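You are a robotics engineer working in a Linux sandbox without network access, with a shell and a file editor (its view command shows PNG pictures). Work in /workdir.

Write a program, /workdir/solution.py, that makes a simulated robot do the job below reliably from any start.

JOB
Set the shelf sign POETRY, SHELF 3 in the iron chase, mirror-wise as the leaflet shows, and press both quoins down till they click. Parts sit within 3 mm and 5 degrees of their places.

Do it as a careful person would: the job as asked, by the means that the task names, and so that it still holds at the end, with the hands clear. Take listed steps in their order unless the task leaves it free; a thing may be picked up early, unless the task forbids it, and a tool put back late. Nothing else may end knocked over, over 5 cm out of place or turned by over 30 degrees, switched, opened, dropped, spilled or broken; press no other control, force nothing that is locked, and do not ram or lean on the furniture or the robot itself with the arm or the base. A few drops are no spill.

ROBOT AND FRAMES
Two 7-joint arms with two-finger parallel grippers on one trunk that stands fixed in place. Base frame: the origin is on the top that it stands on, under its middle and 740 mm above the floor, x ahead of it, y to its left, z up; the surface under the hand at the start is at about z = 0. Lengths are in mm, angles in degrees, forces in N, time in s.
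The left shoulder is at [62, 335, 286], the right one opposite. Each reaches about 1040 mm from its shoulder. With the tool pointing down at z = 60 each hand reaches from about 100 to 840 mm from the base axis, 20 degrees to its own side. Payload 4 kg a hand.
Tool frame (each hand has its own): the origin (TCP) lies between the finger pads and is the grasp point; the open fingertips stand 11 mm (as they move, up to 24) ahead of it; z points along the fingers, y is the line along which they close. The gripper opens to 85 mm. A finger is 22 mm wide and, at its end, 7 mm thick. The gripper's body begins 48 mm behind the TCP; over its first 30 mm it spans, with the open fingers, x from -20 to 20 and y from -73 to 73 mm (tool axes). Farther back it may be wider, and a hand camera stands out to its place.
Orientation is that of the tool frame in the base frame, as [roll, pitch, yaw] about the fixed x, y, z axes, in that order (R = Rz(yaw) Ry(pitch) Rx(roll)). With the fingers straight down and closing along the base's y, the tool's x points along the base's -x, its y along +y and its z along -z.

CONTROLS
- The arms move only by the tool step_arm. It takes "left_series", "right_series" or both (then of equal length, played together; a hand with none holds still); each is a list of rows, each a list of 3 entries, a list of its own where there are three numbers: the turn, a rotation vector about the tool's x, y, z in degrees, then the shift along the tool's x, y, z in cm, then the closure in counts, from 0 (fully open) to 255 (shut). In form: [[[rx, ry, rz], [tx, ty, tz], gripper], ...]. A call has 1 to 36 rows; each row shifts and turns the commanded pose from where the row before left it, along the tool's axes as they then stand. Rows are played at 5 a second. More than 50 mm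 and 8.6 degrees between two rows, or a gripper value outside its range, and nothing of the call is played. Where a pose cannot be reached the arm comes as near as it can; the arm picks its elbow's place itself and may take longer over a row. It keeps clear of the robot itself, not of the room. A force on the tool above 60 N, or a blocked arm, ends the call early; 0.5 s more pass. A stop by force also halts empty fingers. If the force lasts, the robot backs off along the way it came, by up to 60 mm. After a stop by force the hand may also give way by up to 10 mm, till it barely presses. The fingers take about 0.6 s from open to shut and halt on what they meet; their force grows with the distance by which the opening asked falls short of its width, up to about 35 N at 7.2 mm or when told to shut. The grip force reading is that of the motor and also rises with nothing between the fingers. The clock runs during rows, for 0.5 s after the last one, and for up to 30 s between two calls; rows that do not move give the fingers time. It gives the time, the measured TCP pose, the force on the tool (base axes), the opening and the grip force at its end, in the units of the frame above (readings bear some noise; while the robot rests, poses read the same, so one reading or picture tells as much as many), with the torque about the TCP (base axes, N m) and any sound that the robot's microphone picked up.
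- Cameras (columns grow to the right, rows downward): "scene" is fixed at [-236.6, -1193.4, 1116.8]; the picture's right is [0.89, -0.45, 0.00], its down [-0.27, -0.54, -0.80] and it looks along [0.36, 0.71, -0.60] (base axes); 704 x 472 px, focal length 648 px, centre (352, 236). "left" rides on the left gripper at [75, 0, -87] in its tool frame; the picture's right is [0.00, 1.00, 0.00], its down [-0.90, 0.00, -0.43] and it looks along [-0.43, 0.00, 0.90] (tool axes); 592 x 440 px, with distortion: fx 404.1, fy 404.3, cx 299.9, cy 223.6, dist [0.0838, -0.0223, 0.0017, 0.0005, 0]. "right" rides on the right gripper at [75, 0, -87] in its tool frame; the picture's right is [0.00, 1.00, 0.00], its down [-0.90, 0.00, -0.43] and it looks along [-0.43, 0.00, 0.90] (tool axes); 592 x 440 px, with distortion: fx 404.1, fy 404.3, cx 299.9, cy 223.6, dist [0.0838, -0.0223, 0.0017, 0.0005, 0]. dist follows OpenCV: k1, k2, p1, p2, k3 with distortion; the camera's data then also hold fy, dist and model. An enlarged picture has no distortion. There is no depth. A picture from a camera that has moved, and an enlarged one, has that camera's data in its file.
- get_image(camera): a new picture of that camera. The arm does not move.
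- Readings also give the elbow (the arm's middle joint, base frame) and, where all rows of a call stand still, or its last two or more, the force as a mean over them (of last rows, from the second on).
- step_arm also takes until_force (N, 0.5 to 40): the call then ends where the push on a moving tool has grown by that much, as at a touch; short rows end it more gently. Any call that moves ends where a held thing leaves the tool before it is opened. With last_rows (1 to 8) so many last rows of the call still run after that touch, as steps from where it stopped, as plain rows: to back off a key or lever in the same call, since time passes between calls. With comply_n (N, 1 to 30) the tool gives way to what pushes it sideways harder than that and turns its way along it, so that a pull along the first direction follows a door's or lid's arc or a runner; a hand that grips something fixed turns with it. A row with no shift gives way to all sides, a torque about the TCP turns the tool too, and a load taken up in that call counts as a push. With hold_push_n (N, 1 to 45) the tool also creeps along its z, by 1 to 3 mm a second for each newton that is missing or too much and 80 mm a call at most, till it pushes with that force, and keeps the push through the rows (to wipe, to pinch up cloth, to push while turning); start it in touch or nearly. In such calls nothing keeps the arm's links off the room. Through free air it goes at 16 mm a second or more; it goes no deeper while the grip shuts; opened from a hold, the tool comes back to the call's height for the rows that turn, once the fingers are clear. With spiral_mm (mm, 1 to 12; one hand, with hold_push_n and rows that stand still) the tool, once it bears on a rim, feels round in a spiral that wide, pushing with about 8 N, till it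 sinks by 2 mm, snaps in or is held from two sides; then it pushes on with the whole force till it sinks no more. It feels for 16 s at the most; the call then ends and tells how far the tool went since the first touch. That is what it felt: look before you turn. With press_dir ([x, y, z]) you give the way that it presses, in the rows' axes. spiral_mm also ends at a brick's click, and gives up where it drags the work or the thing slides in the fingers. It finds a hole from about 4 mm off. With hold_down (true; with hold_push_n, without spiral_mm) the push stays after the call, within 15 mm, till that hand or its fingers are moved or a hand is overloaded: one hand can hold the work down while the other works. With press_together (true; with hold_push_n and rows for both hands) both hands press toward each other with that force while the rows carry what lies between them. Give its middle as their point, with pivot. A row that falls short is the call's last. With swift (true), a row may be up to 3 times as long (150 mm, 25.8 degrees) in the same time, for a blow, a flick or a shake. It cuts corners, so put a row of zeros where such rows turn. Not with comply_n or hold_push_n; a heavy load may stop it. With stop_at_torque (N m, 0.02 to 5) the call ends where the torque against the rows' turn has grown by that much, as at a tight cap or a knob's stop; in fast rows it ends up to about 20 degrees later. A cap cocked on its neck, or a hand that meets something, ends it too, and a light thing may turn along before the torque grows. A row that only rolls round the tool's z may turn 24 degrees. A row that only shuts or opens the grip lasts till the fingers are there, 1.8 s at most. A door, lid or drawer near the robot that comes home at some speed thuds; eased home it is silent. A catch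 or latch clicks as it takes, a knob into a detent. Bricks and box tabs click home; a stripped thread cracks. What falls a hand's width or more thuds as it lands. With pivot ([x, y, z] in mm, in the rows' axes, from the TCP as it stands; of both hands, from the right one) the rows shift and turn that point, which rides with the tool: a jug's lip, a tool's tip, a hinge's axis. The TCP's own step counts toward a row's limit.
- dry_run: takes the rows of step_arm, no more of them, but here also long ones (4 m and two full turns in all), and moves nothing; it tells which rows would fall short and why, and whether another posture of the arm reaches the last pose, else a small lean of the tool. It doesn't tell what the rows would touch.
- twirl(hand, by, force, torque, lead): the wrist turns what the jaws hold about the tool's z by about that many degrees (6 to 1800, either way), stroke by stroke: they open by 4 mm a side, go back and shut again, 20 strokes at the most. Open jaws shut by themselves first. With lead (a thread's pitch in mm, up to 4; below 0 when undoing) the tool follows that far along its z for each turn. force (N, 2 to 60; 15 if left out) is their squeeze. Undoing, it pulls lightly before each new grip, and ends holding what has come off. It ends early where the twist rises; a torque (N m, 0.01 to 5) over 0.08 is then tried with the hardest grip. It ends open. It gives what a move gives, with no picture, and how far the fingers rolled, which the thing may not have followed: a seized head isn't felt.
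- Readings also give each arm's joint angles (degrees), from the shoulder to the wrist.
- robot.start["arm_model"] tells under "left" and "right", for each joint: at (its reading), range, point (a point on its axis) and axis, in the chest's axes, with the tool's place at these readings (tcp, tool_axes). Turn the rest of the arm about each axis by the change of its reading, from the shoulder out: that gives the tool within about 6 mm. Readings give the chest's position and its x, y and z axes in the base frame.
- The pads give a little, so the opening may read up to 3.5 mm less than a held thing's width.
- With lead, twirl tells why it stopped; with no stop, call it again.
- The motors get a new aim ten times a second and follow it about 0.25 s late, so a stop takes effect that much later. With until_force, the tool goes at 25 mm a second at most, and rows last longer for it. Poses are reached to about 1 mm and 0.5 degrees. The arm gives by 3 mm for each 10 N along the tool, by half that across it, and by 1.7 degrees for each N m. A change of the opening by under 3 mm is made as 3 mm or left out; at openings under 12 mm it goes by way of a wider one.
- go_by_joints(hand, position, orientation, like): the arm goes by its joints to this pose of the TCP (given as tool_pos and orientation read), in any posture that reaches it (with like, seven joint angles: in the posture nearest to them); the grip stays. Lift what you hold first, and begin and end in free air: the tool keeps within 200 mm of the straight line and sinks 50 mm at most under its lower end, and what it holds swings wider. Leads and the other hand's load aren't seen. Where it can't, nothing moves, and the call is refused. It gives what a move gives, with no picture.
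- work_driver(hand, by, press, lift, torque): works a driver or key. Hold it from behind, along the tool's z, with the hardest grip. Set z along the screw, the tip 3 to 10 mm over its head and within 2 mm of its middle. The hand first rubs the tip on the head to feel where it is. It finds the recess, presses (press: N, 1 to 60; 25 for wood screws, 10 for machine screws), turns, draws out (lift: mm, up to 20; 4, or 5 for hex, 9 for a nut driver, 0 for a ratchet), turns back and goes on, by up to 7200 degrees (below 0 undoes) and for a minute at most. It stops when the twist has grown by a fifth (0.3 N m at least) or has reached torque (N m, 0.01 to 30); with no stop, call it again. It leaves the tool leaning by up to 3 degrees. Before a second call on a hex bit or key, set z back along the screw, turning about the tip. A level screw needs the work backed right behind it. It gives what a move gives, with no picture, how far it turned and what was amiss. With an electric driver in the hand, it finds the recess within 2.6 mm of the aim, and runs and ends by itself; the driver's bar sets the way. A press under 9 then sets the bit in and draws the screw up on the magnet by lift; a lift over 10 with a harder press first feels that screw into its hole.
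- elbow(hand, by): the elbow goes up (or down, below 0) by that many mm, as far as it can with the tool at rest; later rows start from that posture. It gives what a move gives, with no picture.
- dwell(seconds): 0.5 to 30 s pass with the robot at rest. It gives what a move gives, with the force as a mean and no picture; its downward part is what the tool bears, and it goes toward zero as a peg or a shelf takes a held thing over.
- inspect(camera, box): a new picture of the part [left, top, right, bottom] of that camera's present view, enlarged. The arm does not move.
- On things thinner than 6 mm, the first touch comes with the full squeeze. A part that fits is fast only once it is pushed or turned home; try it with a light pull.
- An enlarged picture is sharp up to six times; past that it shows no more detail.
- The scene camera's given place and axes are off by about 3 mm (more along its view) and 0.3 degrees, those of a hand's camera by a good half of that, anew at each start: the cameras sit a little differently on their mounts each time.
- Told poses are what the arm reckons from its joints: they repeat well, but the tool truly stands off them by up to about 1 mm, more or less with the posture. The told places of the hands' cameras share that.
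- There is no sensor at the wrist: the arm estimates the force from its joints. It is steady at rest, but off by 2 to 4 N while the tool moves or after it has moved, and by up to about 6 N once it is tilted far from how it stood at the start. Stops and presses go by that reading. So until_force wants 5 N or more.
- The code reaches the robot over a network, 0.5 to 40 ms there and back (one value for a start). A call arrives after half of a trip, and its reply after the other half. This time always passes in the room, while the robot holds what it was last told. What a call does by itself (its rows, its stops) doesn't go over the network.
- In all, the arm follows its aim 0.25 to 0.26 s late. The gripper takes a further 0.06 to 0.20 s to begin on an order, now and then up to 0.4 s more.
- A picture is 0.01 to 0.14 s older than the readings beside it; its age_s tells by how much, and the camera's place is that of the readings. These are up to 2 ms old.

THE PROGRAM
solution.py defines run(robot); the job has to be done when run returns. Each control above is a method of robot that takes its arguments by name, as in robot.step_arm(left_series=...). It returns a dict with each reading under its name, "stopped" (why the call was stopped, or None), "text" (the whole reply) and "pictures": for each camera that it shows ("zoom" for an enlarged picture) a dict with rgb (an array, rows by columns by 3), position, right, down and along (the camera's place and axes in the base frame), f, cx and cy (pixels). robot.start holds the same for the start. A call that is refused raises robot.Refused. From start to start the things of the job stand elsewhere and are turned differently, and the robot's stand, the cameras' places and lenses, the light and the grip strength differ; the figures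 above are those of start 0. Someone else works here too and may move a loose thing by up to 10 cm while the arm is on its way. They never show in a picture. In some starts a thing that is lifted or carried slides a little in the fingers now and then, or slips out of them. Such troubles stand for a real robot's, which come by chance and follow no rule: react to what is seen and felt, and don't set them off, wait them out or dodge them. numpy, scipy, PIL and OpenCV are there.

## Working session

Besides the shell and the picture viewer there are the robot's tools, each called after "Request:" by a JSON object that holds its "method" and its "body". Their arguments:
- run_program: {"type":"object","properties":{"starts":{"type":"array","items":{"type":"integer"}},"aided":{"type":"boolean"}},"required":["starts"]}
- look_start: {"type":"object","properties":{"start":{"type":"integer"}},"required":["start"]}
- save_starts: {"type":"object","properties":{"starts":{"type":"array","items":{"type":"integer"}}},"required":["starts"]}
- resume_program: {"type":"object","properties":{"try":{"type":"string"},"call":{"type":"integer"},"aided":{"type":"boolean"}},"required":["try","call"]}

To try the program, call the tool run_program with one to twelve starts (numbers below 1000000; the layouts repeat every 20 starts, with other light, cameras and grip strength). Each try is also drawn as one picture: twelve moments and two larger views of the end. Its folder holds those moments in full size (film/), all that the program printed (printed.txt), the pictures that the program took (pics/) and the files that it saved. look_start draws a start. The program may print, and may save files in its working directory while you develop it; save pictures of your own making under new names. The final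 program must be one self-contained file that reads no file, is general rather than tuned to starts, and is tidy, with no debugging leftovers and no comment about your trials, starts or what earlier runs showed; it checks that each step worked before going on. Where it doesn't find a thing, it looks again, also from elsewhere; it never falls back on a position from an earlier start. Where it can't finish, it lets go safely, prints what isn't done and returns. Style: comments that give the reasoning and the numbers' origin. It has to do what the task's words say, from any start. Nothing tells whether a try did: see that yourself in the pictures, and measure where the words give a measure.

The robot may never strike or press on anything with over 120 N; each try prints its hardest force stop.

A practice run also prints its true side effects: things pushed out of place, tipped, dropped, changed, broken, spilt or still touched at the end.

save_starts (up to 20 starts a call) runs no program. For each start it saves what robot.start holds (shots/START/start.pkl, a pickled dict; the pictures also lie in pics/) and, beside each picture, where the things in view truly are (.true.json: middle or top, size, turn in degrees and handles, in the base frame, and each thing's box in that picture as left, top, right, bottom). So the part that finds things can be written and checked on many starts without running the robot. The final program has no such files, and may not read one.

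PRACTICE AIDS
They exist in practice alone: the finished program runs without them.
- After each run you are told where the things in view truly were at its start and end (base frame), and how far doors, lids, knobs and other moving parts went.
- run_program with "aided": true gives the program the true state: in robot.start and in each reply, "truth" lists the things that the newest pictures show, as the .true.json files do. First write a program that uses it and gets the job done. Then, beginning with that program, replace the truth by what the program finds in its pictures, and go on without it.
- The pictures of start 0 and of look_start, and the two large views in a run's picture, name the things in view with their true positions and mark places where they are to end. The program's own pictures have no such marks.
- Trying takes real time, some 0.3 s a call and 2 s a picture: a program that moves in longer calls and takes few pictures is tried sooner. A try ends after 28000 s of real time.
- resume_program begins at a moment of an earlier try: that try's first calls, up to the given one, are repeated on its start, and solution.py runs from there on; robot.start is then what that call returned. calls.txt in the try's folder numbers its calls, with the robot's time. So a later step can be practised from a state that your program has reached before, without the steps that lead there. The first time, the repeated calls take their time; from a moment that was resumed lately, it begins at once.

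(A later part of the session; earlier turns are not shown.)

```bash
cd /workdir && cat src/40_things* src/50_seeing*
```

```text
# ---------------------------------------------------------------------------
# The things of the job. Their sizes are measured from enlarged pictures.
# A part's own axes are the leaflet's: x along the lines, y to the far wall, z up.
# ---------------------------------------------------------------------------

# The printing faces as seen from above (so mirrored), traced in tenths of a mm about
# the block's middle: outer edges anticlockwise, holes clockwise after the slash.
GLYPHS = {
    'P': '-48,136 -68,121 -84,90 -89,50 -81,7 -66,-18 -39,-37 -20,-42 44,-43 44,-144 89,-144 '
         '89,144 -12,144 / -29,91 -6,99 44,99 44,4 -12,4 -36,18 -43,38 -41,74',
    'O': '0,145 -27,141 -57,128 -76,110 -97,69 -107,0 -97,-69 -76,-110 -57,-128 -27,-141 0,-145 '
         '27,-141 57,-128 76,-110 97,-69 107,0 97,69 76,110 57,128 27,141 / 0,99 25,94 46,75 '
         '59,43 63,0 59,-43 46,-75 25,-94 0,-99 -25,-94 -46,-75 -59,-43 -63,0 -59,43 -46,75 '
         '-25,94',
    'E': '-72,144 -72,99 38,99 38,25 -65,25 -65,-22 38,-22 38,-100 -78,-100 -78,-144 78,-144 '
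         '78,144',
    'T': '-90,144 -90,100 -22,100 -22,-144 22,-144 22,100 90,100 90,144',
    'R': '-42,139 -67,122 -80,102 -87,48 -79,14 -65,-8 -42,-24 -96,-144 -49,-144 -1,-38 52,-38 '
         '52,-144 95,-144 95,144 -18,144 / -36,86 -13,98 52,98 52,13 -5,12 -28,18 -43,45 -43,68',
    'Y': '-99,144 -23,-25 -23,-144 23,-144 23,-25 99,144 53,144 0,26 -53,144',
    'S': '-12,145 -39,141 -64,127 -79,107 -87,76 -47,68 -38,87 -26,99 -12,104 21,101 35,92 '
         '41,79 38,55 30,44 14,35 -46,17 -69,3 -88,-24 -94,-66 -89,-96 -68,-125 -38,-140 '
         '2,-145 45,-137 70,-122 83,-104 94,-70 54,-60 43,-82 22,-98 4,-101 -34,-96 -47,-81 '
         '-50,-55 -40,-38 -25,-28 29,-11 56,3 76,24 84,49 82,91 67,121 33,141',
    'H': '-108,144 -108,-144 -57,-144 -57,-21 57,-21 57,-144 108,-144 108,144 57,144 57,30 '
         '-57,30 -57,144',
    'L': '72,144 36,144 36,-100 -72,-100 -72,-144 72,-144',
    'F': '-75,144 -75,100 35,100 35,8 -71,8 -71,-37 35,-37 35,-144 75,-144 75,144',
    '3': '-16,145 -36,140 -56,129 -70,113 -77,95 -80,61 -75,40 -58,18 -36,4 -59,-6 -75,-22 '
         '-84,-42 -86,-76 -77,-107 -60,-128 -29,-142 11,-145 43,-136 65,-120 81,-93 86,-67 '
         '41,-60 29,-87 11,-99 -12,-100 -30,-89 -37,-72 -35,-42 -23,-28 -13,-23 24,-19 25,24 '
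         '-9,28 -21,35 -30,50 -30,83 -16,97 5,101 27,89 37,65 84,68 72,107 53,129 20,144',
    'A': '-27,144 -109,-144 -66,-144 -45,-72 45,-72 66,-144 109,-144 27,144 / 0,92 33,-25 -33,-25',
    'N': '104,144 46,144 -60,-70 -60,144 -104,144 -104,-144 -46,-144 60,70 60,-144 104,-144',
}
LETTER_WIDTHS = {'P': 21.7, 'O': 25.1, 'E': 19.7, 'T': 22.2, 'R': 23.1, 'Y': 24.1, 'S': 22.4,
                 'H': 25.6, 'L': 18.3, 'F': 19.0, '3': 21.1, 'A': 26.1, 'N': 24.6}
RELIEF = 2.7            # a printing face stands this far above its block
LEAD_IN = (1.5, 2.4)    # the bevel round a quoin's foot: inward, upward


class Kind:
    """What a part looks like, and the turns that leave it as it was."""

    def __init__(self, name, material, size):
        self.name, self.material, self.size = name, material, np.array(size, float)
        self.is_letter, self.is_quoin = name in GLYPHS, material in ('red', 'blue')
        self.vertices = corners((frame(), self.size))
        self.alike = [np.eye(3)]
        self.rests = [np.eye(3), spin(X, 90), spin(Y, 90)]
        ink = []
        if self.is_letter:
            self.vertices[:, 2] = np.minimum(self.vertices[:, 2], size[2] / 2 - RELIEF)
            self.glyph = [np.array([p.split(',') for p in line.split()], float) / 10
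                          for line in GLYPHS[name].split('/')]
            ink = [edge for line in self.glyph for edge in ring(line, size[2] / 2, inked=True)]
            if name == 'O':
                self.alike.append(spin(Z, 180))
        elif self.is_quoin:
            foot, top = self.vertices[0::2], self.vertices[1::2]
            self.vertices = np.vstack([top, foot + LEAD_IN[1] * Z,
                                       foot - LEAD_IN[0] * np.sign(foot) * (X + Y)])
            self.alike.append(spin(Z, 180))
            self.rests.append(spin(X, 180))
        else:
            self.alike += [spin(axis, 180) for axis in (Z, X, Y)]
        # Short edges get as many points as middling ones: they fix length and bevel.
        self.outline = Outline(solid_edges(self.vertices) + ink, 1.5 if ink else 5, least=8)


KINDS = {kind.name: kind for kind in [
    *(Kind(name, 'wood', (width, 34, 23)) for name, width in LETTER_WIDTHS.items()),
    Kind('quad', 'grey', (12, 34, 17)),
    Kind('word space', 'grey', (33, 34, 17)),
    Kind('long reglet', 'brown', (158.8, 14, 17)),
    Kind('short reglet', 'brown', (95.7, 14, 17)),
    Kind('blue quoin', 'blue', (43.7, 15, 20.8)),
    Kind('red quoin', 'red', (71.6, 15, 20.8))]}
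LUMP = Kind('something', 'wood', (34, 34, 34))     # seen, but not recognised


class Part:
    def __init__(self, kind, pose):
        self.kind, self.pose = kind, pose
        self.examined = False       # only a close look tells bevels, and S from its reverse
        self.has_fallen = False     # then its pose is too unsure to set it straight away
        self.pushes = 0             # how often it was pushed toward its place in the chase

    @property
    def place(self):
        return self.pose[:3, 3]

    @property
    def box(self):
        return self.pose, self.kind.size

    @property
    def is_flat(self):
        return np.abs(self.pose[2, :3]).max() > .999

    @property
    def is_upright(self):
        return any(self.pose[2, :3] @ axes[:, 2] > .999 for axes in self.kind.alike)

    @property
    def top(self):
        return corners(self.box)[:, 2].max()

    def strays_from(self, pose):
        """How far its farthest corner is from where it would be at that pose."""
        return min(np.linalg.norm(corners((self.pose @ frame(axes=axes), self.kind.size))
                                  - corners((pose, self.kind.size)), axis=1).max()
                   for axes in self.kind.alike)


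class Fixture:
    """A large thing that stays where it is; its origin lies on the table."""

    def __init__(self, size, edges, boxes, floor=0.):
        self.size, self.boxes, self.floor = np.array(size, float), boxes, floor
        self.outline = Outline(edges, 4, least=6)

    def covers(self, pose, points, margin=0.):
        local = carry(np.linalg.inv(pose), points)[..., :2]
        return (np.abs(local) < self.size / 2 + margin).all(-1)


def open_box(size, wall, floor, height, lugs=()):
    x, y = np.array(size) / 2
    boxes = [box_between((-x, -y, 0), (x, y, floor))]
    for side in (-1, 1):
        boxes += [box_between((side * x, -y, 0), (side * (x - wall), y, height)),
                  box_between((-x, side * y, 0), (x, side * (y - wall), height))]
    edges = solid_edges(corners(box_between((-x, -y, 0), (x, y, height))))
    edges += ring(rectangle(2 * (x - wall), 2 * (y - wall)), height)
    for middle in lugs:
        boxes.append((frame((*middle, height / 2)), np.array([8.6, 8.6, height])))
        edges += ring(np.add(rectangle(8.6, 8.6), middle), height)
    return Fixture(size, edges, boxes, floor)


RIM = 15.                                   # the top of the chase's walls and lugs
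RIGHT_WALL, FAR_WALL = 94.6, 55.6           # their inner faces, from the chase's middle
CHASE = open_box((217, 139), 13.9, 4, RIM,
                 lugs=[(-25.6, -51.3), (55.2, -51.3), (-90.3, -19.6), (-90.3, 33.2)])
TRAY = open_box((244, 155), 6, 6, 12)


def leaflet():
    """An A3 sheet that leans back by 28 degrees on an easel; the origin is on its foot."""
    lean = frame(axes=spin(Y, 28))
    sheet = carry(lean, [(0, y, z) for y, z in ((210, 297), (210, 2), (-210, 2), (-210, 297))])
    edges = [(a, b, -lean[:3, 0], -lean[:3, 0], False) for a, b in zip(sheet, sheet[1:])]
    boxes = moved(lean, [box_between((0, -211, 0), (8, 211, 300))])
    return Fixture((0, 420), edges, boxes + [box_between((10, -211, 0), (195, 211, 6))])


LEAFLET = leaflet()

# What stands on the table of the robot itself: two arm pedestals and a camera mast.
ROBOT_BOXES = [*(box_between((20, side * 290, 0), (102, side * 372, 330)) for side in (-1, 1)),
               box_between((-42, -38, 0), (36, 38, 130))]


# ---------------------------------------------------------------------------
# Finding the things in a picture
# ---------------------------------------------------------------------------

def table_colour(view):
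    """The commonest pair of colour ratios among the brighter pixels of a wide view."""
    pixels = view.colour.reshape(-1, 3)
    ratios = pixels[pixels[:, 2] > np.median(pixels[:, 2]) - .2, :2]
    counts, *bins = np.histogram2d(*ratios.T, bins=70, range=((-.25, .45), (-.15, .55)))
    peak = np.unravel_index(cv2.GaussianBlur(counts, (0, 0), 1.5).argmax(), counts.shape)
    near = (np.abs(ratios - [edges[k] for edges, k in zip(bins, peak)]) < .04).all(1)
    return np.median(ratios[near], axis=0)


def square_grid(middle, reach, pitch, z):
    steps = np.arange(-reach, reach + pitch / 2, pitch)
    x, y = np.meshgrid(middle[0] + steps, middle[1] + steps)
    return np.dstack([x, y, np.full_like(x, z)])


class Chart:
    """A picture laid flat at the parts' half height, its cells sorted by material."""

    HEIGHT = 10.

    def __init__(self, view, table, middle, reach, pitch):
        self.view, self.pitch = view, pitch
        self.points = square_grid(middle, reach, pitch, self.HEIGHT)
        self.valid = view.sees(self.points)
        self.inset = pitch * cv2.distanceTransform(np.pad(np.uint8(self.valid), 1),
                                                   cv2.DIST_L2, 3)[1:-1, 1:-1]
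        colour = view.colour_at(self.points) - (*table, 0)
        # Lamps and shadows tint the table a little, so the table nearby is the better
        # white point. Where there is none, tray and iron give the brightness: they are
        # 0.75 and 0.55 darker than the table.
        warm, yellow, light = colour[self.valid].T if self.valid.any() else np.zeros((3, 1))
        bare = (np.abs(warm) < .06) & (yellow > -.05) & (yellow < .1)
        if bare.mean() > .25:
            colour -= [np.median(channel[bare]) for channel in (warm, yellow, light)]
        else:
            colour[..., 2] -= np.median(light + np.select([warm > .22, yellow < -.06], [.75, .55]))
        warm, yellow, self.light = colour.transpose(2, 0, 1)
        # Against the table (red/green, green/blue): grey parts and iron are at about
        # (-.05, -.13), letter blocks (.13, .22), reglets and trays (.35, .22); the
        # limits lie halfway.
        self.taken = np.zeros_like(self.valid)
        red, blue = warm - yellow > .35, warm < -.25
        brown = (warm > .23) & ~red
        other = ~(red | blue | brown)
        grey = other & (yellow < -.06)
        wood = other & ~grey & (warm + yellow > .18)
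        self.masks = {'red': red, 'blue': blue, 'brown': brown,
                      'grey': grey, 'wood': wood, 'table': other & ~grey & ~wood}

    def silhouette(self, vertices):
        """The cells that a small convex solid covers in the picture."""
        eye = self.view.eye
        flat = eye + (vertices - eye) * ((eye[2] - self.HEIGHT) / (eye[2] - vertices[:, 2:]))
        hull = cv2.convexHull(np.int32((flat - self.points[0, 0])[:, :2] / self.pitch * 16))
        return cv2.fillConvexPoly(np.zeros(self.valid.shape, np.uint8), hull, 1, shift=4) > 0

    def tidied(self, mask, thinnest, widest_gap=0.):
        mask = np.uint8(mask)
        for operation, mm in ((cv2.MORPH_CLOSE, widest_gap), (cv2.MORPH_OPEN, thinnest)):
            size = int(mm / self.pitch) | 1
            mask = cv2.morphologyEx(mask, operation,
                                    cv2.getStructuringElement(cv2.MORPH_ELLIPSE, (size, size)))
        return mask > 0

    def blobs(self, mask, least, most, whole=True):
        """The connected patches of this many square mm; with whole, those fully in sight."""
        _, labels, stats, _ = cv2.connectedComponentsWithStats(np.uint8(mask & self.valid))
        cut = set(labels[self.inset < 3]) if whole else ()
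        return [labels == k for k, area in enumerate(stats[:, 4] * self.pitch ** 2)
                if k and least < area < most and k not in cut]

    def frame_round(self, mask):
        """The least rectangle round the cells: its frame (x is the long side) and size."""
        middle, size, angle = cv2.minAreaRect(np.float32(self.points[mask][:, :2]))
        return frame((*middle, 0), spin(Z, angle + 90 * (size[1] > size[0]))), sorted(size)[::-1]

    def is_on_the_table(self, patch):
        """False for the table's own rim, and for look-alikes on the floor or other desks."""
        distance = self.pitch * cv2.distanceTransform(np.uint8(~patch), cv2.DIST_L2, 3)
        around = (distance > 5) & (distance < 16) & self.valid
        return self.masks['table'][around].sum() > .7 * (around & ~self.taken).sum()

    def covered(self, boxes, cells, margin):
        """Which of the cells these boxes cover in the picture."""
        eye = self.view.eye
        ground = eye + (self.points[cells] - eye) * eye[2] / (eye[2] - self.HEIGHT)
        return behind(boxes, eye, ground, margin)

    def set_aside(self, boxes, margin):
        """Leave out the cells of known things."""
        self.taken[self.valid] |= self.covered(boxes, self.valid, margin)
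        for mask in self.masks.values():
            mask &= ~self.taken

    def shows(self, box):
        points = corners((box[0], box[1] + 8))
        middle, reach = self.points.mean((0, 1)), np.ptp(self.points[..., 0]) / 2
        return self.view.sees(points).all() and np.abs(points - middle)[:, :2].max() < reach


def filled(mask):
    rims, _ = cv2.findContours(np.uint8(mask), cv2.RETR_EXTERNAL, cv2.CHAIN_APPROX_SIMPLE)
    return cv2.drawContours(np.zeros(mask.shape, np.uint8), rims, -1, 1, cv2.FILLED) > 0


def find_open_boxes(charts, fixture, mask_of):
    """The poses of the chase or of the trays, from whichever chart shows them whole."""
    found = []
    for chart in charts:
        for blob in chart.blobs(mask_of(chart), 20000, 50000, whole=False):
            pose, size = chart.frame_round(blob)
            if np.abs(size - fixture.size).max() > 18 or any(
                    fixture.covers(known, pose[:3, 3]) for known in found):
                continue
            # Only the lugs tell one way round from the other.
            pose, score = max((fit([chart.view], fixture.outline, pose @ frame(axes=spin(Z, turn)),
                                   on_table(7, 3)) for turn in (0, 180)), key=lambda r: r[1])
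            if score > .45:
                found.append(pose)
    return found


def find_leaflet(charts):
    """The sheet is the large white patch beyond the parts; its near edge is its foot."""
    cells = [chart.points[blob] for chart in charts
             for blob in chart.blobs(chart.tidied(chart.masks['grey'] & (chart.light > -.4), 8),
                                     4000, np.inf, whole=False)
             if chart.points[blob][:, 0].min() > 400 and abs(chart.points[blob][:, 1].mean()) < 430]
    if not cells:
        return None
    cells = np.vstack(cells)
    foot = np.percentile(cells[:, 0], 1)
    ends = np.percentile(cells[cells[:, 0] < foot + 30, 1], (.5, 99.5))
    return fit([chart.view for chart in charts], LEAFLET.outline, frame((foot, ends.mean(), 0)),
               on_table(25, 6), rounds=5)[0]


def at_rest(kind, axes, place, floor):
    return frame((*place[:2], floor + np.abs(axes[2]) @ kind.size / 2), axes)


def laid_flat(kind, pose, floor):
    """The pose of a part that is let go at this one, and settles on its lowest face."""
    return at_rest(kind, squared(pose[:3, :3], Z), pose[:3, 3], floor)


def tell_bevel(view, quoin):
    """The quoin's pose, from an enlarged view: only the bevel tells its foot from its top."""
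    poses = [fit([view], quoin.kind.outline, quoin.pose @ frame(axes=spin(X, turn)),
                 on_table(1.5, 2))[0] for turn in (0, 180)]
    return max(poses, key=lambda pose: quoin.kind.outline.contour_score(view, pose))


def recognise_block(chart, blob, material, floor):
    """The kind and pose whose silhouette makes this blob, or None."""
    eye, flat = chart.view.eye, chart.points[blob].mean(0)
    box, (length, width) = chart.frame_round(blob)
    slender = length > 2.5 * width
    turns = heading(box[:3, 0]) + np.arange(0, 360, 90 if slender else 10)
    candidates = []
    for kind in (kind for kind in KINDS.values() if kind.material == material):
        for rest in kind.rests:
            z = at_rest(kind, rest, flat, floor)[2, 3]
            middle = eye + (flat - eye) * (eye[2] - z) / (eye[2] - flat[2])
            for turn in turns[:len(turns) // 2]:
                pose = frame(middle, spin(Z, turn) @ rest)
                covered = chart.silhouette(carry(pose, kind.vertices))
                candidates.append(((covered & blob).sum() / (covered | blob).sum(), kind, pose))
    candidates.sort(key=lambda c: -c[0])
    results = []
    for overlap, kind, start in candidates[:8]:
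        if overlap < max(.4, candidates[0][0] - .15):
            break
        for turn in (0, 180) if kind.is_quoin else (0,):
            pose = frame(start[:3, 3], spin(Z, turn) @ start[:3, :3])
            pose, _ = fit([chart.view], kind.outline, pose, on_table(5, 4 if slender else 9))
            # In a near tie, a part more likely lies on its broad face than not.
            score = kind.outline.contour_score(chart.view, pose)
            results.append((score + .04 * abs(pose[2, 2]) * (not kind.is_quoin), kind, pose))
    score, kind, pose = max(results, key=lambda r: r[0], default=(0, None, None))
    return Part(kind, pose) if score > .45 else None


def read_letter(view, point, floor):
    """The upright letter whose face is near the line of sight to the point, or None."""
    pitch, slack, top = .6, 22, floor + 23
    middle = view.eye + (point - view.eye) * (view.eye[2] - top) / (view.eye[2] - point[2])
    colour = view.colour_at(square_grid(middle, 60 * pitch, pitch, top))
    # In the red channel both the block and a tray are far lighter than the ink.
    patch = colour[..., 0] + colour[..., 2]
    ink = np.percentile(patch[35:-35, 35:-35], 3)
    patch = np.clip(patch, ink, ink + .7).astype(np.float32)
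    blur = max(.7, 1.3 * np.linalg.norm(middle - view.eye) / view.focal / pitch)
    turns = np.arange(0, 360, 6)
    turned = [cv2.warpAffine(patch, cv2.getRotationMatrix2D((60, 60), float(turn), 1), (121, 121))
              for turn in turns]
    matches = []
    for kind in (KINDS[name] for name in GLYPHS):
        half = np.int32(kind.size[:2] / 2 / pitch)
        template = np.ones(2 * half[::-1] + 1, np.float32)
        cv2.fillPoly(template, [np.int32((line / pitch + half) * 16) for line in kind.glyph], 0,
                     shift=4)
        template = cv2.GaussianBlur(template, (0, 0), blur)
        (left, low), (right, high) = 60 - half - slack, 61 + half + slack
        peaks = [cv2.minMaxLoc(cv2.matchTemplate(image[low:high, left:right], template,
                                                 cv2.TM_CCOEFF_NORMED))[1::2] for image in turned]
        # The best match in each half turn: S and H are nearly the same upside down.
        best = np.argmax([value for value, _ in peaks])
        opposite = (best + len(turns) // 2 + np.arange(-1, 2)) % len(turns)
        for k in (best, max(opposite, key=lambda k: peaks[k][0])):
            axes = spin(Z, turns[k])
            place = middle + axes[:, :2] @ (np.subtract(peaks[k][1], slack) * pitch)
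            matches.append((peaks[k][0], kind, at_rest(kind, axes, place, floor)))
    matches.sort(key=lambda m: -m[0])
    results = []
    for likeness, kind, pose in matches[:3]:
        if likeness > max(.62, matches[0][0] - .12):
            pose, _ = fit([view], kind.outline, pose, on_table(1.5, 5), rounds=3)
            # A true letter's contour scores 0.7 to 0.85, a block on its side 0.55 at most.
            contour = kind.outline.contour_score(view, pose)
            if contour > .6:
                results.append((likeness + 2 * contour, kind, pose))
    return Part(*max(results, key=lambda r: r[0])[1:]) if results else None


class Scene:
    """What is known to stand where."""

    def __init__(self):
        self.chase = self.leaflet = None
        self.trays, self.loose = [], []
        self.forme = []         # the parts that are set, with poses in the chase's frame

    def floor_under(self, point):
        for fixture, pose in [(CHASE, self.chase), *((TRAY, tray) for tray in self.trays)]:
            if pose is not None and fixture.covers(pose, point):
                return fixture.floor
        return 0.

    def forme_boxes(self, but=None):
        return moved(self.chase, [part.box for part in self.forme if part is not but])

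    def tall_boxes(self):
        return ROBOT_BOXES + ([] if self.leaflet is None else moved(self.leaflet, LEAFLET.boxes))

    def obstacles(self, but=None):
        boxes = self.tall_boxes() + [part.box for part in self.loose if part is not but]
        for tray in self.trays:
            boxes += moved(tray, TRAY.boxes)
        if self.chase is not None:
            boxes += moved(self.chase, CHASE.boxes) + self.forme_boxes(but)
        return boxes

    def suspects(self, kind):
        """The parts seen only from afar that might really be of this kind."""
        kinds = [part.kind for part in self.loose + self.forme]
        return [part for part in self.loose if not part.examined and (
            part.kind is LUMP or part.kind.material == kind.material
            and kinds.count(part.kind) > max(1, [slot.kind for slot in SLOTS].count(part.kind)))]

    def find_fixtures(self, charts):
        """Find leaflet, chase and trays in wide views. One that none shows stays as it was."""
        leaflet = find_leaflet(charts)
        self.leaflet = self.leaflet if leaflet is None else leaflet
        for chart in charts:
            chart.set_aside(self.tall_boxes(), 4)
        # What is set in the chase, or lies in a tray, leaves holes in its colour.
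        for pose in find_open_boxes(charts, CHASE, lambda chart: chart.tidied(filled(
                chart.tidied(chart.masks['grey'] & (chart.light < -.25), 4)), 30)):
            # Once parts hide the lugs, the way round that is known is the better guess.
            is_reversed = self.forme and angle_between(pose, self.chase) > 90
            self.chase = pose @ frame(axes=spin(Z, 180 if is_reversed else 0))
        for pose in find_open_boxes(charts, TRAY, lambda chart: chart.tidied(filled(
                chart.masks['brown']), 30)):
            self.trays = [old for old in self.trays if not TRAY.covers(pose, old[:3, 3], 40)]
            self.trays.append(pose)

    def refit_chase(self, view, hiding=(), turns=(0,)):
        """The chase is loose and the arm's error changes with its posture: measure it anew."""
        hiding = [*hiding, *self.forme_boxes(), *(part.box for part in self.loose)]
        pose, score = max((fit([view], CHASE.outline, self.chase @ frame(axes=spin(Z, turn)),
                               on_table(6, 2), hiding) for turn in turns), key=lambda r: r[1])
        # In place it scores about 0.8; slid along itself, two of its sides would still fit.
        if score > .62:
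            self.chase = pose
        return score > .62

    def measure(self, view, part, reach):
        """Measure a set part anew; return False if it isn't near where it was."""
        pose = self.chase @ part.pose
        if view.sees(corners((pose, part.kind.size))[1::2]).mean() < .7:
            return True
        # Neighbours are shrunk, as they only touch the edges that they share with it.
        others = [(middle, size - 3) for middle, size in
                  moved(self.chase, CHASE.boxes[1:]) + self.forme_boxes(but=part)]
        # Only ink keeps a wide search from taking a neighbour's edges for the part's own.
        mm = reach if part.kind.is_letter else 3
        pose, score = fit([view], part.kind.outline, pose, on_table(mm, mm + 1), others)
        if score > .45:
            part.pose = np.linalg.inv(self.chase) @ pose
        return score > .45

    def patches(self, chart):
        """The material and the cells of whatever in the chart may be a loose part."""
        chart.set_aside(self.tall_boxes(), 4)
        masks, in_chase = chart.masks, np.zeros_like(chart.valid)
        if self.chase is not None:
            chart.set_aside(self.forme_boxes(), 1.5)
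            in_chase = CHASE.covers(self.chase, chart.points, 4)
        chart.taken |= in_chase
        blocks = dict(red=masks['red'], blue=masks['blue'], brown=masks['brown'].copy(),
                      grey=masks['grey'] & (chart.light > np.where(in_chase, -.25, -.7)))
        for tray in self.trays:
            chart.taken |= TRAY.covers(tray, chart.points, 4)
            blocks['brown'] &= ~TRAY.covers(tray, chart.points, 4)
        for material, mask in blocks.items():
            for blob in chart.blobs(chart.tidied(mask, 7, 4), 170, 5000):
                yield material, blob
        # Letters may touch, so theirs are not blobs but the spots where wood is densest.
        # Ink is darker than a tray, or much darker than all that lies round it.
        dip = cv2.morphologyEx(chart.light, cv2.MORPH_BLACKHAT,
                               np.ones((int(30 / chart.pitch) | 1,) * 2))
        ink = (masks['grey'] | masks['table']) & ((chart.light < -.85) | (dip > .55)) & ~in_chase
        wood = chart.tidied(masks['wood'] | ink, 8, 5) & chart.valid
        size = int(21 / chart.pitch)
        density = cv2.GaussianBlur(cv2.blur(np.float32(wood), (size, size)), (0, 0), size / 6)
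        while density.max() > .5:
            cell = np.unravel_index(density.argmax(), density.shape)
            distance = np.linalg.norm(chart.points - chart.points[cell], axis=2)
            near = wood & (distance < 24)
            whole = chart.inset[near].min() > 3
            density[distance < (20 if whole else 35)] = 0
            if whole and masks['wood'][near].mean() > .15:
                yield 'wood', near

    def update(self, charts):
        """Drop the loose parts that are gone, and add those newly in sight."""
        def stays(part):
            views = [chart.view for chart in charts if chart.shows(part.box)]
            if not views:
                return True
            if part.kind is LUMP:
                return False
            return fit(views, part.kind.outline, part.pose, on_table(3, 4), rounds=3)[1] > .5

        def slant(sighting):
            chart, _, patch = sighting
            ray = chart.points[patch].mean(0) - chart.view.eye
            return np.hypot(*ray[:2]) / -ray[2]

        self.loose = [part for part in self.loose if stays(part)]
        unknown = []
        # A part is taken from the view that looks most steeply down on it.
        sightings = [(chart, *patch) for chart in charts for patch in self.patches(chart)]
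        for chart, material, patch in sorted(sightings, key=slant):
            middle = chart.points[patch].mean(0)
            floor = self.floor_under(middle)
            known = chart.covered([part.box for part in self.loose], patch, 4)
            if known.mean() > .6 or not (floor or chart.is_on_the_table(patch)):
                continue
            part = (read_letter(chart.view, middle, floor) if material == 'wood'
                    else recognise_block(chart, patch, material, floor))
            if part is None:
                unknown.append(Part(LUMP, at_rest(LUMP, np.eye(3), middle, floor)))
            elif clearance([part.box], [other.box for other in self.loose]) > -4:
                self.loose.append(part)
        for lump in unknown:
            if clearance([lump.box], [other.box for other in self.loose]) > -12:
                self.loose.append(lump)
```

```bash
cd /workdir && cat src/55_hunt* src/60_hand*
```

```text
# ---------------------------------------------------------------------------
# Finding a part that has fallen. It may lie on any face, aslant, or on top of other
# things, so its whole pose is searched for, in views from several sides.
# ---------------------------------------------------------------------------

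def box_faces(size, count=4):
    """Points spread over a box's faces, and their normals, as long as their share of area."""
    steps = (np.arange(count) + .5) / count - .5
    points, normals = [], []
    for axis, side, a, b in itertools.product(range(3), (-1, 1), steps, steps):
        points.append(np.roll((side / 2, a, b), axis) * size)
        normals.append(np.eye(3)[axis] * side * size.prod() / size[axis] / count ** 2)
    return np.array(points), np.array(normals)


class Hunt:
    DIRECTIONS = 8      # edges are sorted by direction, so that clutter across them doesn't count

    def __init__(self, scene, kind, views, middle):
        """The views are (view, the table's colour in it)."""
        self.kind, self.reach = kind, 110 + kind.size.max() / 2
        self.charts = [Chart(view, table, middle, self.reach, 1.) for view, table in views]
        self.grid = self.charts[0].points
        self.heights = np.zeros(self.grid.shape[:2], np.float32)
        for box in sorted(scene.obstacles(), key=lambda box: corners(box)[:, 2].max()):
            hull = cv2.convexHull(np.int32(np.rint((corners(box) - self.grid[0, 0])[:, :2])))
            cv2.fillConvexPoly(self.heights, hull, corners(box)[:, 2].max())
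        # The known things' places are unsure by a mm; that mustn't lift a part onto them.
        self.ground = cv2.erode(self.heights, np.ones((4, 4)))
        self.evidence = [self.weigh(scene, chart) for chart in self.charts]
        self.fronts = [self.front_in(chart.view) for chart in self.charts]
        self.edges = [self.edges_in(chart.view) for chart in self.charts]
        self.outline = Outline(solid_edges(corners((frame(), kind.size))), 12, least=4)

    def cells(self, points, eye=None):
        """The grid's cells under the points, or in line with them and the eye."""
        if eye is not None:
            points = eye + (points - eye) * (eye[2] - Chart.HEIGHT) / (eye[2] - points[..., 2:])
        index = np.int32(np.clip(points - self.grid[0, 0] + .5, 0, len(self.grid) - 1))
        return index[..., 1], index[..., 0]

    def weigh(self, scene, chart):
        """1 where only the lost part explains the colour, -1 where it speaks against it."""
        material, masks = self.kind.material, chart.masks
        in_chase = CHASE.covers(scene.chase, chart.points, 4)
        dark = (masks['grey'] | masks['table']) & (chart.light < np.where(in_chase, -.25, -.7))
        weights = np.where(masks[material] & ~dark, 1., -1.)
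        if material in ('wood', 'grey'):
            weights[dark] = -.2     # iron and shadow, but just as well ink or a shaded side
        alike = [part.box for part in scene.loose if part.kind.material == material]
        alike += moved(scene.chase, [part.box for part in scene.forme
                                     if part.kind.material == material])
        alike += scene.tall_boxes()
        if material == 'brown':
            alike += [box for tray in scene.trays for box in moved(tray, TRAY.boxes)]
        known = np.zeros_like(chart.valid)
        known[chart.valid] = chart.covered(alike, chart.valid, 2.5)
        weights[known & (weights > -1)] = 0
        # On set letters, it shows by hiding their ink.
        for part in scene.forme if material == 'wood' else ():
            for line in part.kind.glyph[:1] if part.kind.is_letter else ():
                ink = np.zeros(weights.shape, np.uint8)
                cv2.fillPoly(ink, [np.stack(self.cells(carry(
                    scene.chase @ part.pose, np.insert(line, 2, part.kind.size[2] / 2, 1)),
                    chart.view.eye)[::-1], 1) for line in part.kind.glyph], 1)
                ink = cv2.erode(ink, np.ones((3, 3))) > 0
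                weights[ink] = np.where(dark[ink], -2, 2)
        return cv2.GaussianBlur(weights * chart.valid, (0, 0), 1.5)

    def front_in(self, view):
        """For each cell, the height at which its line of sight meets a known thing."""
        front = np.zeros_like(self.heights)
        for z in range(3, 31, 3):
            ray = (self.grid - view.eye) * (view.eye[2] - z) / (view.eye[2] - Chart.HEIGHT)
            front[self.heights[self.cells(view.eye + ray)] >= z] = z
        return front

    def edges_in(self, view):
        """The edge strength across each direction, widened to 1.5 mm either way."""
        width = 2 * int(1.5 * view.focal / view.eye[2]) + 1
        steps = [np.linalg.norm(view.slopes[0] * np.cos(a) + view.slopes[1] * np.sin(a), axis=2)
                 for a in np.arange(self.DIRECTIONS) * np.pi / self.DIRECTIONS]
        across = [np.maximum(step - np.roll(steps, self.DIRECTIONS // 2, 0)[k], 0)
                  for k, step in enumerate(steps)]
        return np.array([cv2.blur(cv2.dilate(step / (step + EDGE_STEP), np.ones((width, width))),
                                  (width, width)) for step in across])

    def sighting(self, near):
        """The middle of the most telling patch in the first view, or else this point."""
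        chart, size = self.charts[0], np.sort(self.kind.size)
        patches = chart.blobs(chart.tidied(self.evidence[0] > .3, 5, 6), 60, 5 * size[1] * size[2],
                              whole=False)
        if not patches:
            return near
        return chart.points[max(patches, key=lambda patch: patch.sum() / (
            50 + np.linalg.norm((chart.points[patch].mean(0) - near)[:2])))].mean(0)

    def settle(self, axes, places):
        """The middles of parts that are turned so and lowered at these (x, y)."""
        points = np.vstack([self.outline.points, corners((frame(), self.kind.size))])
        places = np.insert(places, 2, 0, axis=1)
        points = points @ axes.transpose(0, 2, 1) + places[:, None]
        places[:, 2] = (self.ground[self.cells(points)] - points[..., 2]).max(1)
        return places

    def likeness(self, axes, places):
        """How well each pose agrees with the colours and the edges of all views."""
        def placed(points):
            return points @ axes.transpose(0, 2, 1) + places[:, None]

        spots, areas = box_faces(self.kind.size)
        spots, points = placed(spots), placed(self.outline.points)
        ahead = placed(self.outline.points + self.outline.along)
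        total = 0
        for chart, evidence, front, edges in zip(self.charts, self.evidence, self.fronts,
                                                 self.edges):
            view = chart.view
            sight = ((view.eye - places)[:, None] @ axes)[:, 0]
            sight /= np.linalg.norm(sight, axis=1, keepdims=True)
            cells = self.cells(spots, view.eye)
            shown = np.maximum(sight @ areas.T, 0) * (spots[..., 2] > front[cells] - 1)
            total += (evidence[cells] * shown).sum(1) / np.abs(areas).sum() * 4
            cells, pixels = self.cells(points, view.eye), view.project(points)
            shown = ((self.outline.faces @ sight.T).max(1).T > 0) & chart.valid[cells]
            shown &= points[..., 2] > front[cells] - 1
            along = view.project(ahead) - pixels
            direction = np.arctan2(-along[..., 0], along[..., 1]) / np.pi * self.DIRECTIONS
            column, row = np.clip(np.int32(pixels + .5), 0, np.array(edges.shape[:0:-1]) - 1).T
            strength = edges[np.int32(np.rint(direction)) % self.DIRECTIONS, row.T, column.T]
            total += 2 * ((strength - .3) * shown).mean(1)
        return total / len(self.charts)

    def search(self, near, reach):
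        """The likeliest pose of the part's box, from each face that it may lie on."""
        def poses(x, y, *angles, rest):
            axes = Rotation.from_euler('xyz', np.column_stack(angles), True).as_matrix() @ rest
            return axes, self.settle(axes, np.column_stack([x, y]))

        def misfit(values, rest):
            axes, places = poses(*values, rest=rest)
            # Of two poses that look alike, the lower one is the likelier to rest.
            return places[:, 2] / 300 - self.likeness(axes, places)

        results = []
        lean = np.degrees(np.arctan(30 / self.kind.size.max()))
        for rest in self.kind.rests[:3]:
            result = differential_evolution(
                misfit, [(near[0] - reach, near[0] + reach), (near[1] - reach, near[1] + reach),
                         (-45, 45), (-lean, lean), (-10, 190)], args=(rest,), popsize=40,
                maxiter=70, tol=0, vectorized=True, updating='deferred', polish=False, seed=0)
            axes, places = poses(*result.x[:, None], rest=rest)
            results.append((-result.fun, frame(places[0], axes[0])))
        return results

    def printed_side(self, pose):
        """The letter's two poses whose face is on the side of this box that shows ink."""
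        spots, areas = box_faces(self.kind.size, 8)
        points = carry(pose, spots * np.where(areas, 1, .85))
        inked, seen = np.zeros((2, len(points)))
        for chart, front in zip(self.charts, self.fronts):
            cells, sight = self.cells(points, chart.view.eye), chart.view.eye - pose[:3, 3]
            facing = np.sign(areas) @ (sight @ pose[:3, :3]) / np.linalg.norm(sight)
            shown = np.maximum(facing - .1, 0) * chart.valid[cells] * (points[:, 2] > front[cells])
            seen += shown
            inked += shown * ~(chart.masks['wood'] | chart.masks['brown'])[cells]
        # Ink covers a quarter of a face or more. A side that is out of sight counts as
        # half of that, so it wins where all the others are bare.
        sides = [(inked[side].sum() + .25) / (seen[side].sum() + 2) for side in
                 (areas @ spin(Y, turn)[:, 2] > 1e-6 for turn in range(0, 360, 90))]
        axes = spin(Y, 90 * np.argmax(sides))
        return [pose @ frame(axes=axes @ spin(Z, turn)) for turn in (0, 180)]

    def refined(self, pose, blockers):
        views = [chart.view for chart in self.charts]
        lean = min(6, 300 / self.kind.size.max())
        for freedoms in 2 * (on_table(2.5, 4), [(False, Z, 2.5), (True, X, lean), (True, Y, lean)]):
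            pose, score = fit(views, self.kind.outline, pose, freedoms, blockers, rounds=3)
        return score, pose

    def find(self, scene, near):
        """The part, if it is near this point."""
        results = self.search(near, 20 + self.kind.size.max() / 3)
        best, pose = max(results, key=lambda result: result[0])
        # Bare table scores about 0, a reglet in a tray of its own colour 0.6, others over 1.
        if best < .3:
            return None
        poses = (self.printed_side(pose) if self.kind.is_letter
                 else [pose for score, pose in results if score > best - .15])
        blockers = [(middle, size - 3) for middle, size in scene.obstacles()]
        score, pose = max((self.refined(pose, blockers) for pose in poses), key=lambda r: r[0])
        # The edges of a true find score 0.65 and more.
        if score < .55:
            return None
        flat = laid_flat(self.kind, pose, scene.floor_under(pose[:3, 3]))
        if np.abs(carry(flat, self.kind.vertices) - carry(pose, self.kind.vertices)).max() < 2.5:
            pose = flat
        part = Part(self.kind, pose)
        part.has_fallen = part.examined = True
        return part


# ---------------------------------------------------------------------------
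# The hands. Their fingers always close along a level line, so a pose is a place,
# a yaw (the way to the camera's side) and a tilt about that line.
# ---------------------------------------------------------------------------

SHOULDER = np.array([62., 335, 286])    # the left one
WRIST = 310.                            # behind the TCP, from the arm model
STRETCH = (255, 715)                    # wrist to shoulder: the elbow's range, less 20
TWIST = 160                             # yaw against the arm's plane: the last joint's range
CAMERA = np.array([75, 0, -87.])
WIDE_OPEN = 85.
PAD_WIDTH, PAD_THICKNESS = 22., 7.5
# The gripper's scale, as the robot reads it: (opening, counts).
COUNTS = ((0, 255), (8.4, 230), (18, 200), (35, 150), (52.2, 100), (68.4, 50), (85, 0))


class Mishap(Exception):
    """A step went otherwise than meant; looking again may put it right."""


class Stuck(Exception):
    """There is no way on."""


def pointing(place, yaw, tilt=0.):
    return frame(place, spin(Z, yaw) @ np.diag([1, -1, -1]) @ spin(Y, tilt))


def yaw_and_tilt(pose):
    return heading(pose[:3, 1]) + 90, np.degrees(np.arctan2(pose[2, 0], -pose[2, 2]))


def tip_ahead(opening):
    """The fingers swing on 57 mm links: 11 mm ahead of the TCP when open, 24 when shut."""
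    return np.sqrt(57.1 ** 2 - (opening / 2 - 6) ** 2) - 32.85


def finger_boxes(opening):
    """In the tool frame: the two pads, then the fingers' backs, knuckles and links."""
    tip, inner = tip_ahead(opening), opening / 2
    links = np.interp(opening, (0, WIDE_OPEN), (50, 33))
    return [box_between((-x, side * inner, tip - start), (x, side * (inner + thick), tip - end))
            for x, thick, start, end in ((PAD_WIDTH / 2, PAD_THICKNESS, 0, 37), (7.5, 13.5, 6, 37),
                                         (14, 32, 36, 55), (20, links, 55, 72))
            for side in (-1, 1)]


def hand_boxes(opening):
    """The fingers, then the body, palm, wrist, and the camera with its bracket."""
    body = np.interp(opening, (0, WIDE_OPEN), (63, 73))
    return finger_boxes(opening) + [
        box_between((-20, -body, -85), (20, body, tip_ahead(opening) - 72)),
        box_between((-38, -43, -150), (38, 43, -72)),
        box_between((-47, -47, -WRIST), (47, 47, -150)),
        box_between((0, -48, -185), (75, 48, -140)),
        box_between(CAMERA - 20, CAMERA + 20)]


def in_sight(points):
    """Which points of the tool frame the camera shows, past the open fingers.

    It looks 25.5 degrees off the tool's z. The limits leave 16 px at the picture's edges.
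    """
    x, y, z = np.moveaxis((points - CAMERA) @ spin(Y, -25.5), -1, 0)
    return ((np.abs(x) < .5 * z) & (np.abs(y) < .69 * z)
            & ~behind(finger_boxes(WIDE_OPEN), CAMERA, points, 3))


def pad_outline():
    """The light strips on the wide open pads. Their short ends count more: they fix x."""
    edges = []
    for side in (-1, 1):
        def edge(y0, z0, y1, z1):
            return [((11, side * y0, z0), (11, side * y1, z1), X, X, False)]
        edges += edge(44.3, -26.3, 44.3, 5.8) + edge(49.6, -26.3, 49.6, 5.8)
        edges += 3 * edge(44.3, -26.3, 49.6, -26.3) + 2 * edge(44.3, 7.8, 49.6, 7.8)
    return Outline(edges, 1)


class Hand:
    STILL = [[0, 0, 0], [0, 0, 0]]

    def __init__(self, robot, name):
        self.robot, self.name, self.readings = robot, name, robot.start
        self.side = 1 if name == 'left' else -1
        self.shoulder = SHOULDER * (1, self.side, 1)
        self.aim = self.pose        # rows are steps from the commanded pose, so it is tracked
        self.counts = 0
        self.parked = self.heard_click = False
        self.eye = CAMERA           # the camera's place in the tool frame
        self.table = None           # the table's colour as this camera renders it

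    def read(self, what):
        return self.readings[f'{self.name}_{what}']

    @property
    def pose(self):
        axes = Rotation.from_euler('xyz', self.read('orientation'), degrees=True).as_matrix()
        return frame(self.read('tool_pos'), axes)

    # -- looking

    def picture(self, box=(0, 0, 592, 440)):
        """Enlarged pictures come without distortion, even those of the whole view."""
        return self.robot.inspect(camera=self.name, box=list(box))['pictures']['zoom']

    def view(self, zoom_on=None):
        pose = self.pose
        fingers = moved(pose, finger_boxes(self.read('opening')))
        view = View(self.picture(), carry(pose, self.eye), fingers)
        if zoom_on is None:
            return view
        pixels = view.project(corners(zoom_on))
        low, high = pixels.min(0) - 25, pixels.max(0) + 25
        box = np.clip([*low, *high], (0, 0, 60, 60), (532, 380, 592, 440))
        return View(self.picture(box.tolist()), view.eye, fingers)

    def calibrate(self):
        """The camera sits up to 5 mm off its given place; the open pads show by how much."""
        picture = dict(self.picture())
        self.table = table_colour(View(picture, CAMERA))
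        for axis in ('right', 'down', 'along'):
            picture[axis] = np.array(picture[axis]) @ self.pose[:3, :3]
        pads, score = max((fit([View(picture, CAMERA)], pad_outline(), frame(z * Z),
                               [(False, axis, 5) for axis in (X, Y, Z)], rounds=5)
                           for z in (-4, 0, 4)), key=lambda result: result[1])
        if score > .6:
            self.eye = CAMERA - pads[:3, 3]

    # -- planning ways. In polar terms round the shoulder a way neither cuts in too near
    # it nor winds the last joint past its end.

    def polar(self, pose, twist_near=0.):
        out = pose[:3, 3] - self.shoulder
        yaw, tilt = yaw_and_tilt(pose)
        twist = twist_near + wrapped(yaw - heading(out) - twist_near)
        return np.array([np.hypot(*out[:2]), heading(out), pose[2, 3], twist, tilt])

    def from_polar(self, radius, azimuth, z, twist, tilt):
        place = self.shoulder * (X + Y) + spin(Z, azimuth) @ (radius, 0, z)
        return pointing(place, azimuth + twist, tilt)

    @property
    def twist(self):
        """The last joint tells which way round the hand is wound."""
        return self.polar(self.aim, -self.side * self.read('joint angles')[6])[3]

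    def strain(self, pose):
        """A rough price for holding this pose; infinite where it is plainly out of reach."""
        wrist = carry(pose, -WRIST * Z) - self.shoulder
        stretch, twist = np.linalg.norm(wrist), abs(self.polar(pose)[3])
        if not STRETCH[0] < stretch < STRETCH[1] or np.hypot(*wrist[:2]) < 200 or twist > TWIST:
            return np.inf
        return max(0, abs(stretch - 480) - 150) / 8 + max(0, twist - 110) / 8

    def route(self, start, goal, obstacles, boxes, twist=0.):
        """Poses from start to goal that keep the boxes (tool frame) clear, or None."""
        ends = self.polar(start, twist), self.polar(goal)
        # No gap is asked on the way that the two ends don't have themselves.
        most = min(clearance(moved(end, boxes), obstacles) for end in (start, goal)) - 1
        detours = [[]] + [[(min(end[0], radius) if radius < 450 else radius, end[1],
                            max(end[2], height), end[3], 0) for end in ends]
                          for height in (0, 160, 300) for radius in (380, 450, 300)]
        for gap, detour in itertools.product((min(most, 10), min(most, 5)), detours):
            stops, poses = np.array([ends[0], *detour, ends[1]]), []
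            for a, b in zip(stops, stops[1:]):
                steps = 1 + int(np.abs((b - a) / (40, 5, 40, 14, 7)).max())
                poses += [self.from_polar(*(a + (b - a) * (k + 1) / steps)) for k in range(steps)]
            stretches = [np.linalg.norm(carry(pose, -WRIST * Z) - self.shoulder) for pose in poses]
            if (STRETCH[0] - 10 < min(stretches) and max(stretches) < STRETCH[1] + 10
                    and all(clearance(moved(pose, boxes), obstacles) >= gap for pose in poses)):
                return poses[:-1] + [goal]
        return None

    def rows(self, poses, mm=45., degrees=8.):
        """The rows from the present aim through the poses. A mere roll may be faster."""
        rows, here = [], self.aim
        for pose in poses:
            turn = Rotation.from_matrix(here[:3, :3].T @ pose[:3, :3]).as_rotvec(degrees=True)
            shift = pose[:3, 3] - here[:3, 3]
            count = 1 + int(max(np.linalg.norm(shift) / mm, np.linalg.norm(turn) / degrees))
            axes = here[:3, :3]
            for _ in range(count):
                rows.append([(turn / count).tolist(), (shift @ axes / count / 10).tolist(),
                             self.counts])
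                axes = axes @ spin(turn / count, 1)
            here = pose
        return rows

    def can_follow(self, *legs):
        """The robot's own word on joint limits and on keeping clear of itself."""
        some = [pose for leg in legs for pose in leg[::-1][::1 + len(leg) // 14][::-1]]
        try:
            reply = self.robot.dry_run(**{f'{self.name}_series': self.rows(some, 1e4, 170)})
        except self.robot.Refused:
            return False
        return 'every row is in reach' in reply['text']

    # -- moving

    def play(self, rows, **options):
        """Play rows, 36 a call; return why they were stopped, if they were."""
        for first in range(0, len(rows), 36):
            try:
                self.readings = self.robot.step_arm(
                    **{f'{self.name}_series': rows[first:first + 36]}, **options)
            except self.robot.Refused as refusal:
                self.aim = self.pose
                return str(refusal)
            self.heard_click |= any(sound in str(self.readings.get('heard'))
                                    for sound in ('snap', 'click'))
            if self.readings['stopped']:
                self.aim = self.pose
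                return self.readings['stopped']
        return None

    def move(self, poses, mm=45., **options):
        """Go through the poses; return what kept the hand from the last one, if anything."""
        self.parked = False
        stopped = self.play(self.rows(poses, mm), **options)
        if stopped:
            return stopped
        self.aim, pose = poses[-1], self.pose
        if np.linalg.norm((pose - self.aim)[:3, 3]) > 8 or angle_between(pose, self.aim) > 4:
            self.aim = pose
            return 'it fell short'
        return None

    def go(self, poses, mm=45., **options):
        """Move through free air."""
        stopped = self.move(poses, mm, **options)
        if stopped:
            raise Mishap(f'the {self.name} hand stopped: {stopped}')
        # Friction leaves the arm up to 1 mm off its aim at random, while a stop leaves
        # the tracked aim off for good. Taking a part of each miss sorts out the two.
        turn = Rotation.from_matrix(self.pose[:3, :3] @ self.aim[:3, :3].T).as_rotvec(degrees=True)
        self.aim = frame(.7 * self.aim[:3, 3] + .3 * self.pose[:3, 3],
                         spin(turn, .3) @ self.aim[:3, :3])

    def lift_off(self):
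        """Rise from a held push, which leaves the commanded pose up to 25 mm too low."""
        self.play(self.rows([shifted(self.aim, 55 * Z)]))
        self.aim = self.pose

    @property
    def is_contorted(self):
        """Rows let the elbow drift, at worst till the upper arm leans back over the shoulder."""
        joints = self.read('joint angles')
        return joints[1] < 0 or abs(joints[2]) > 90

    def swing_to(self, pose):
        """Go by joints, high in the air, into the plain posture with the elbow up."""
        _, azimuth, _, twist, _ = self.polar(pose)
        try:
            self.readings = self.robot.go_by_joints(
                hand=self.name, position=pose[:3, 3].tolist(),
                orientation=Rotation.from_matrix(pose[:3, :3]).as_euler('xyz', True).tolist(),
                like=[-self.side * azimuth, 25, 0, 90, 0, 80, -self.side * twist])
        except self.robot.Refused as refusal:
            raise Mishap(f'the {self.name} hand could not swing over: {refusal}') from None
        self.aim, self.parked = self.pose, False

    def grips(self, width):
        """The pads give, so the opening may read up to 3.5 mm less than the width."""
        return -3.5 < self.read('opening') - width < 2.5

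    def set_opening(self, opening, now=True):
        """Without now, the fingers go there during the next move."""
        self.counts = int(round(np.interp(opening, *zip(*COUNTS))))
        if now:
            self.play([[*self.STILL, self.counts]])
```

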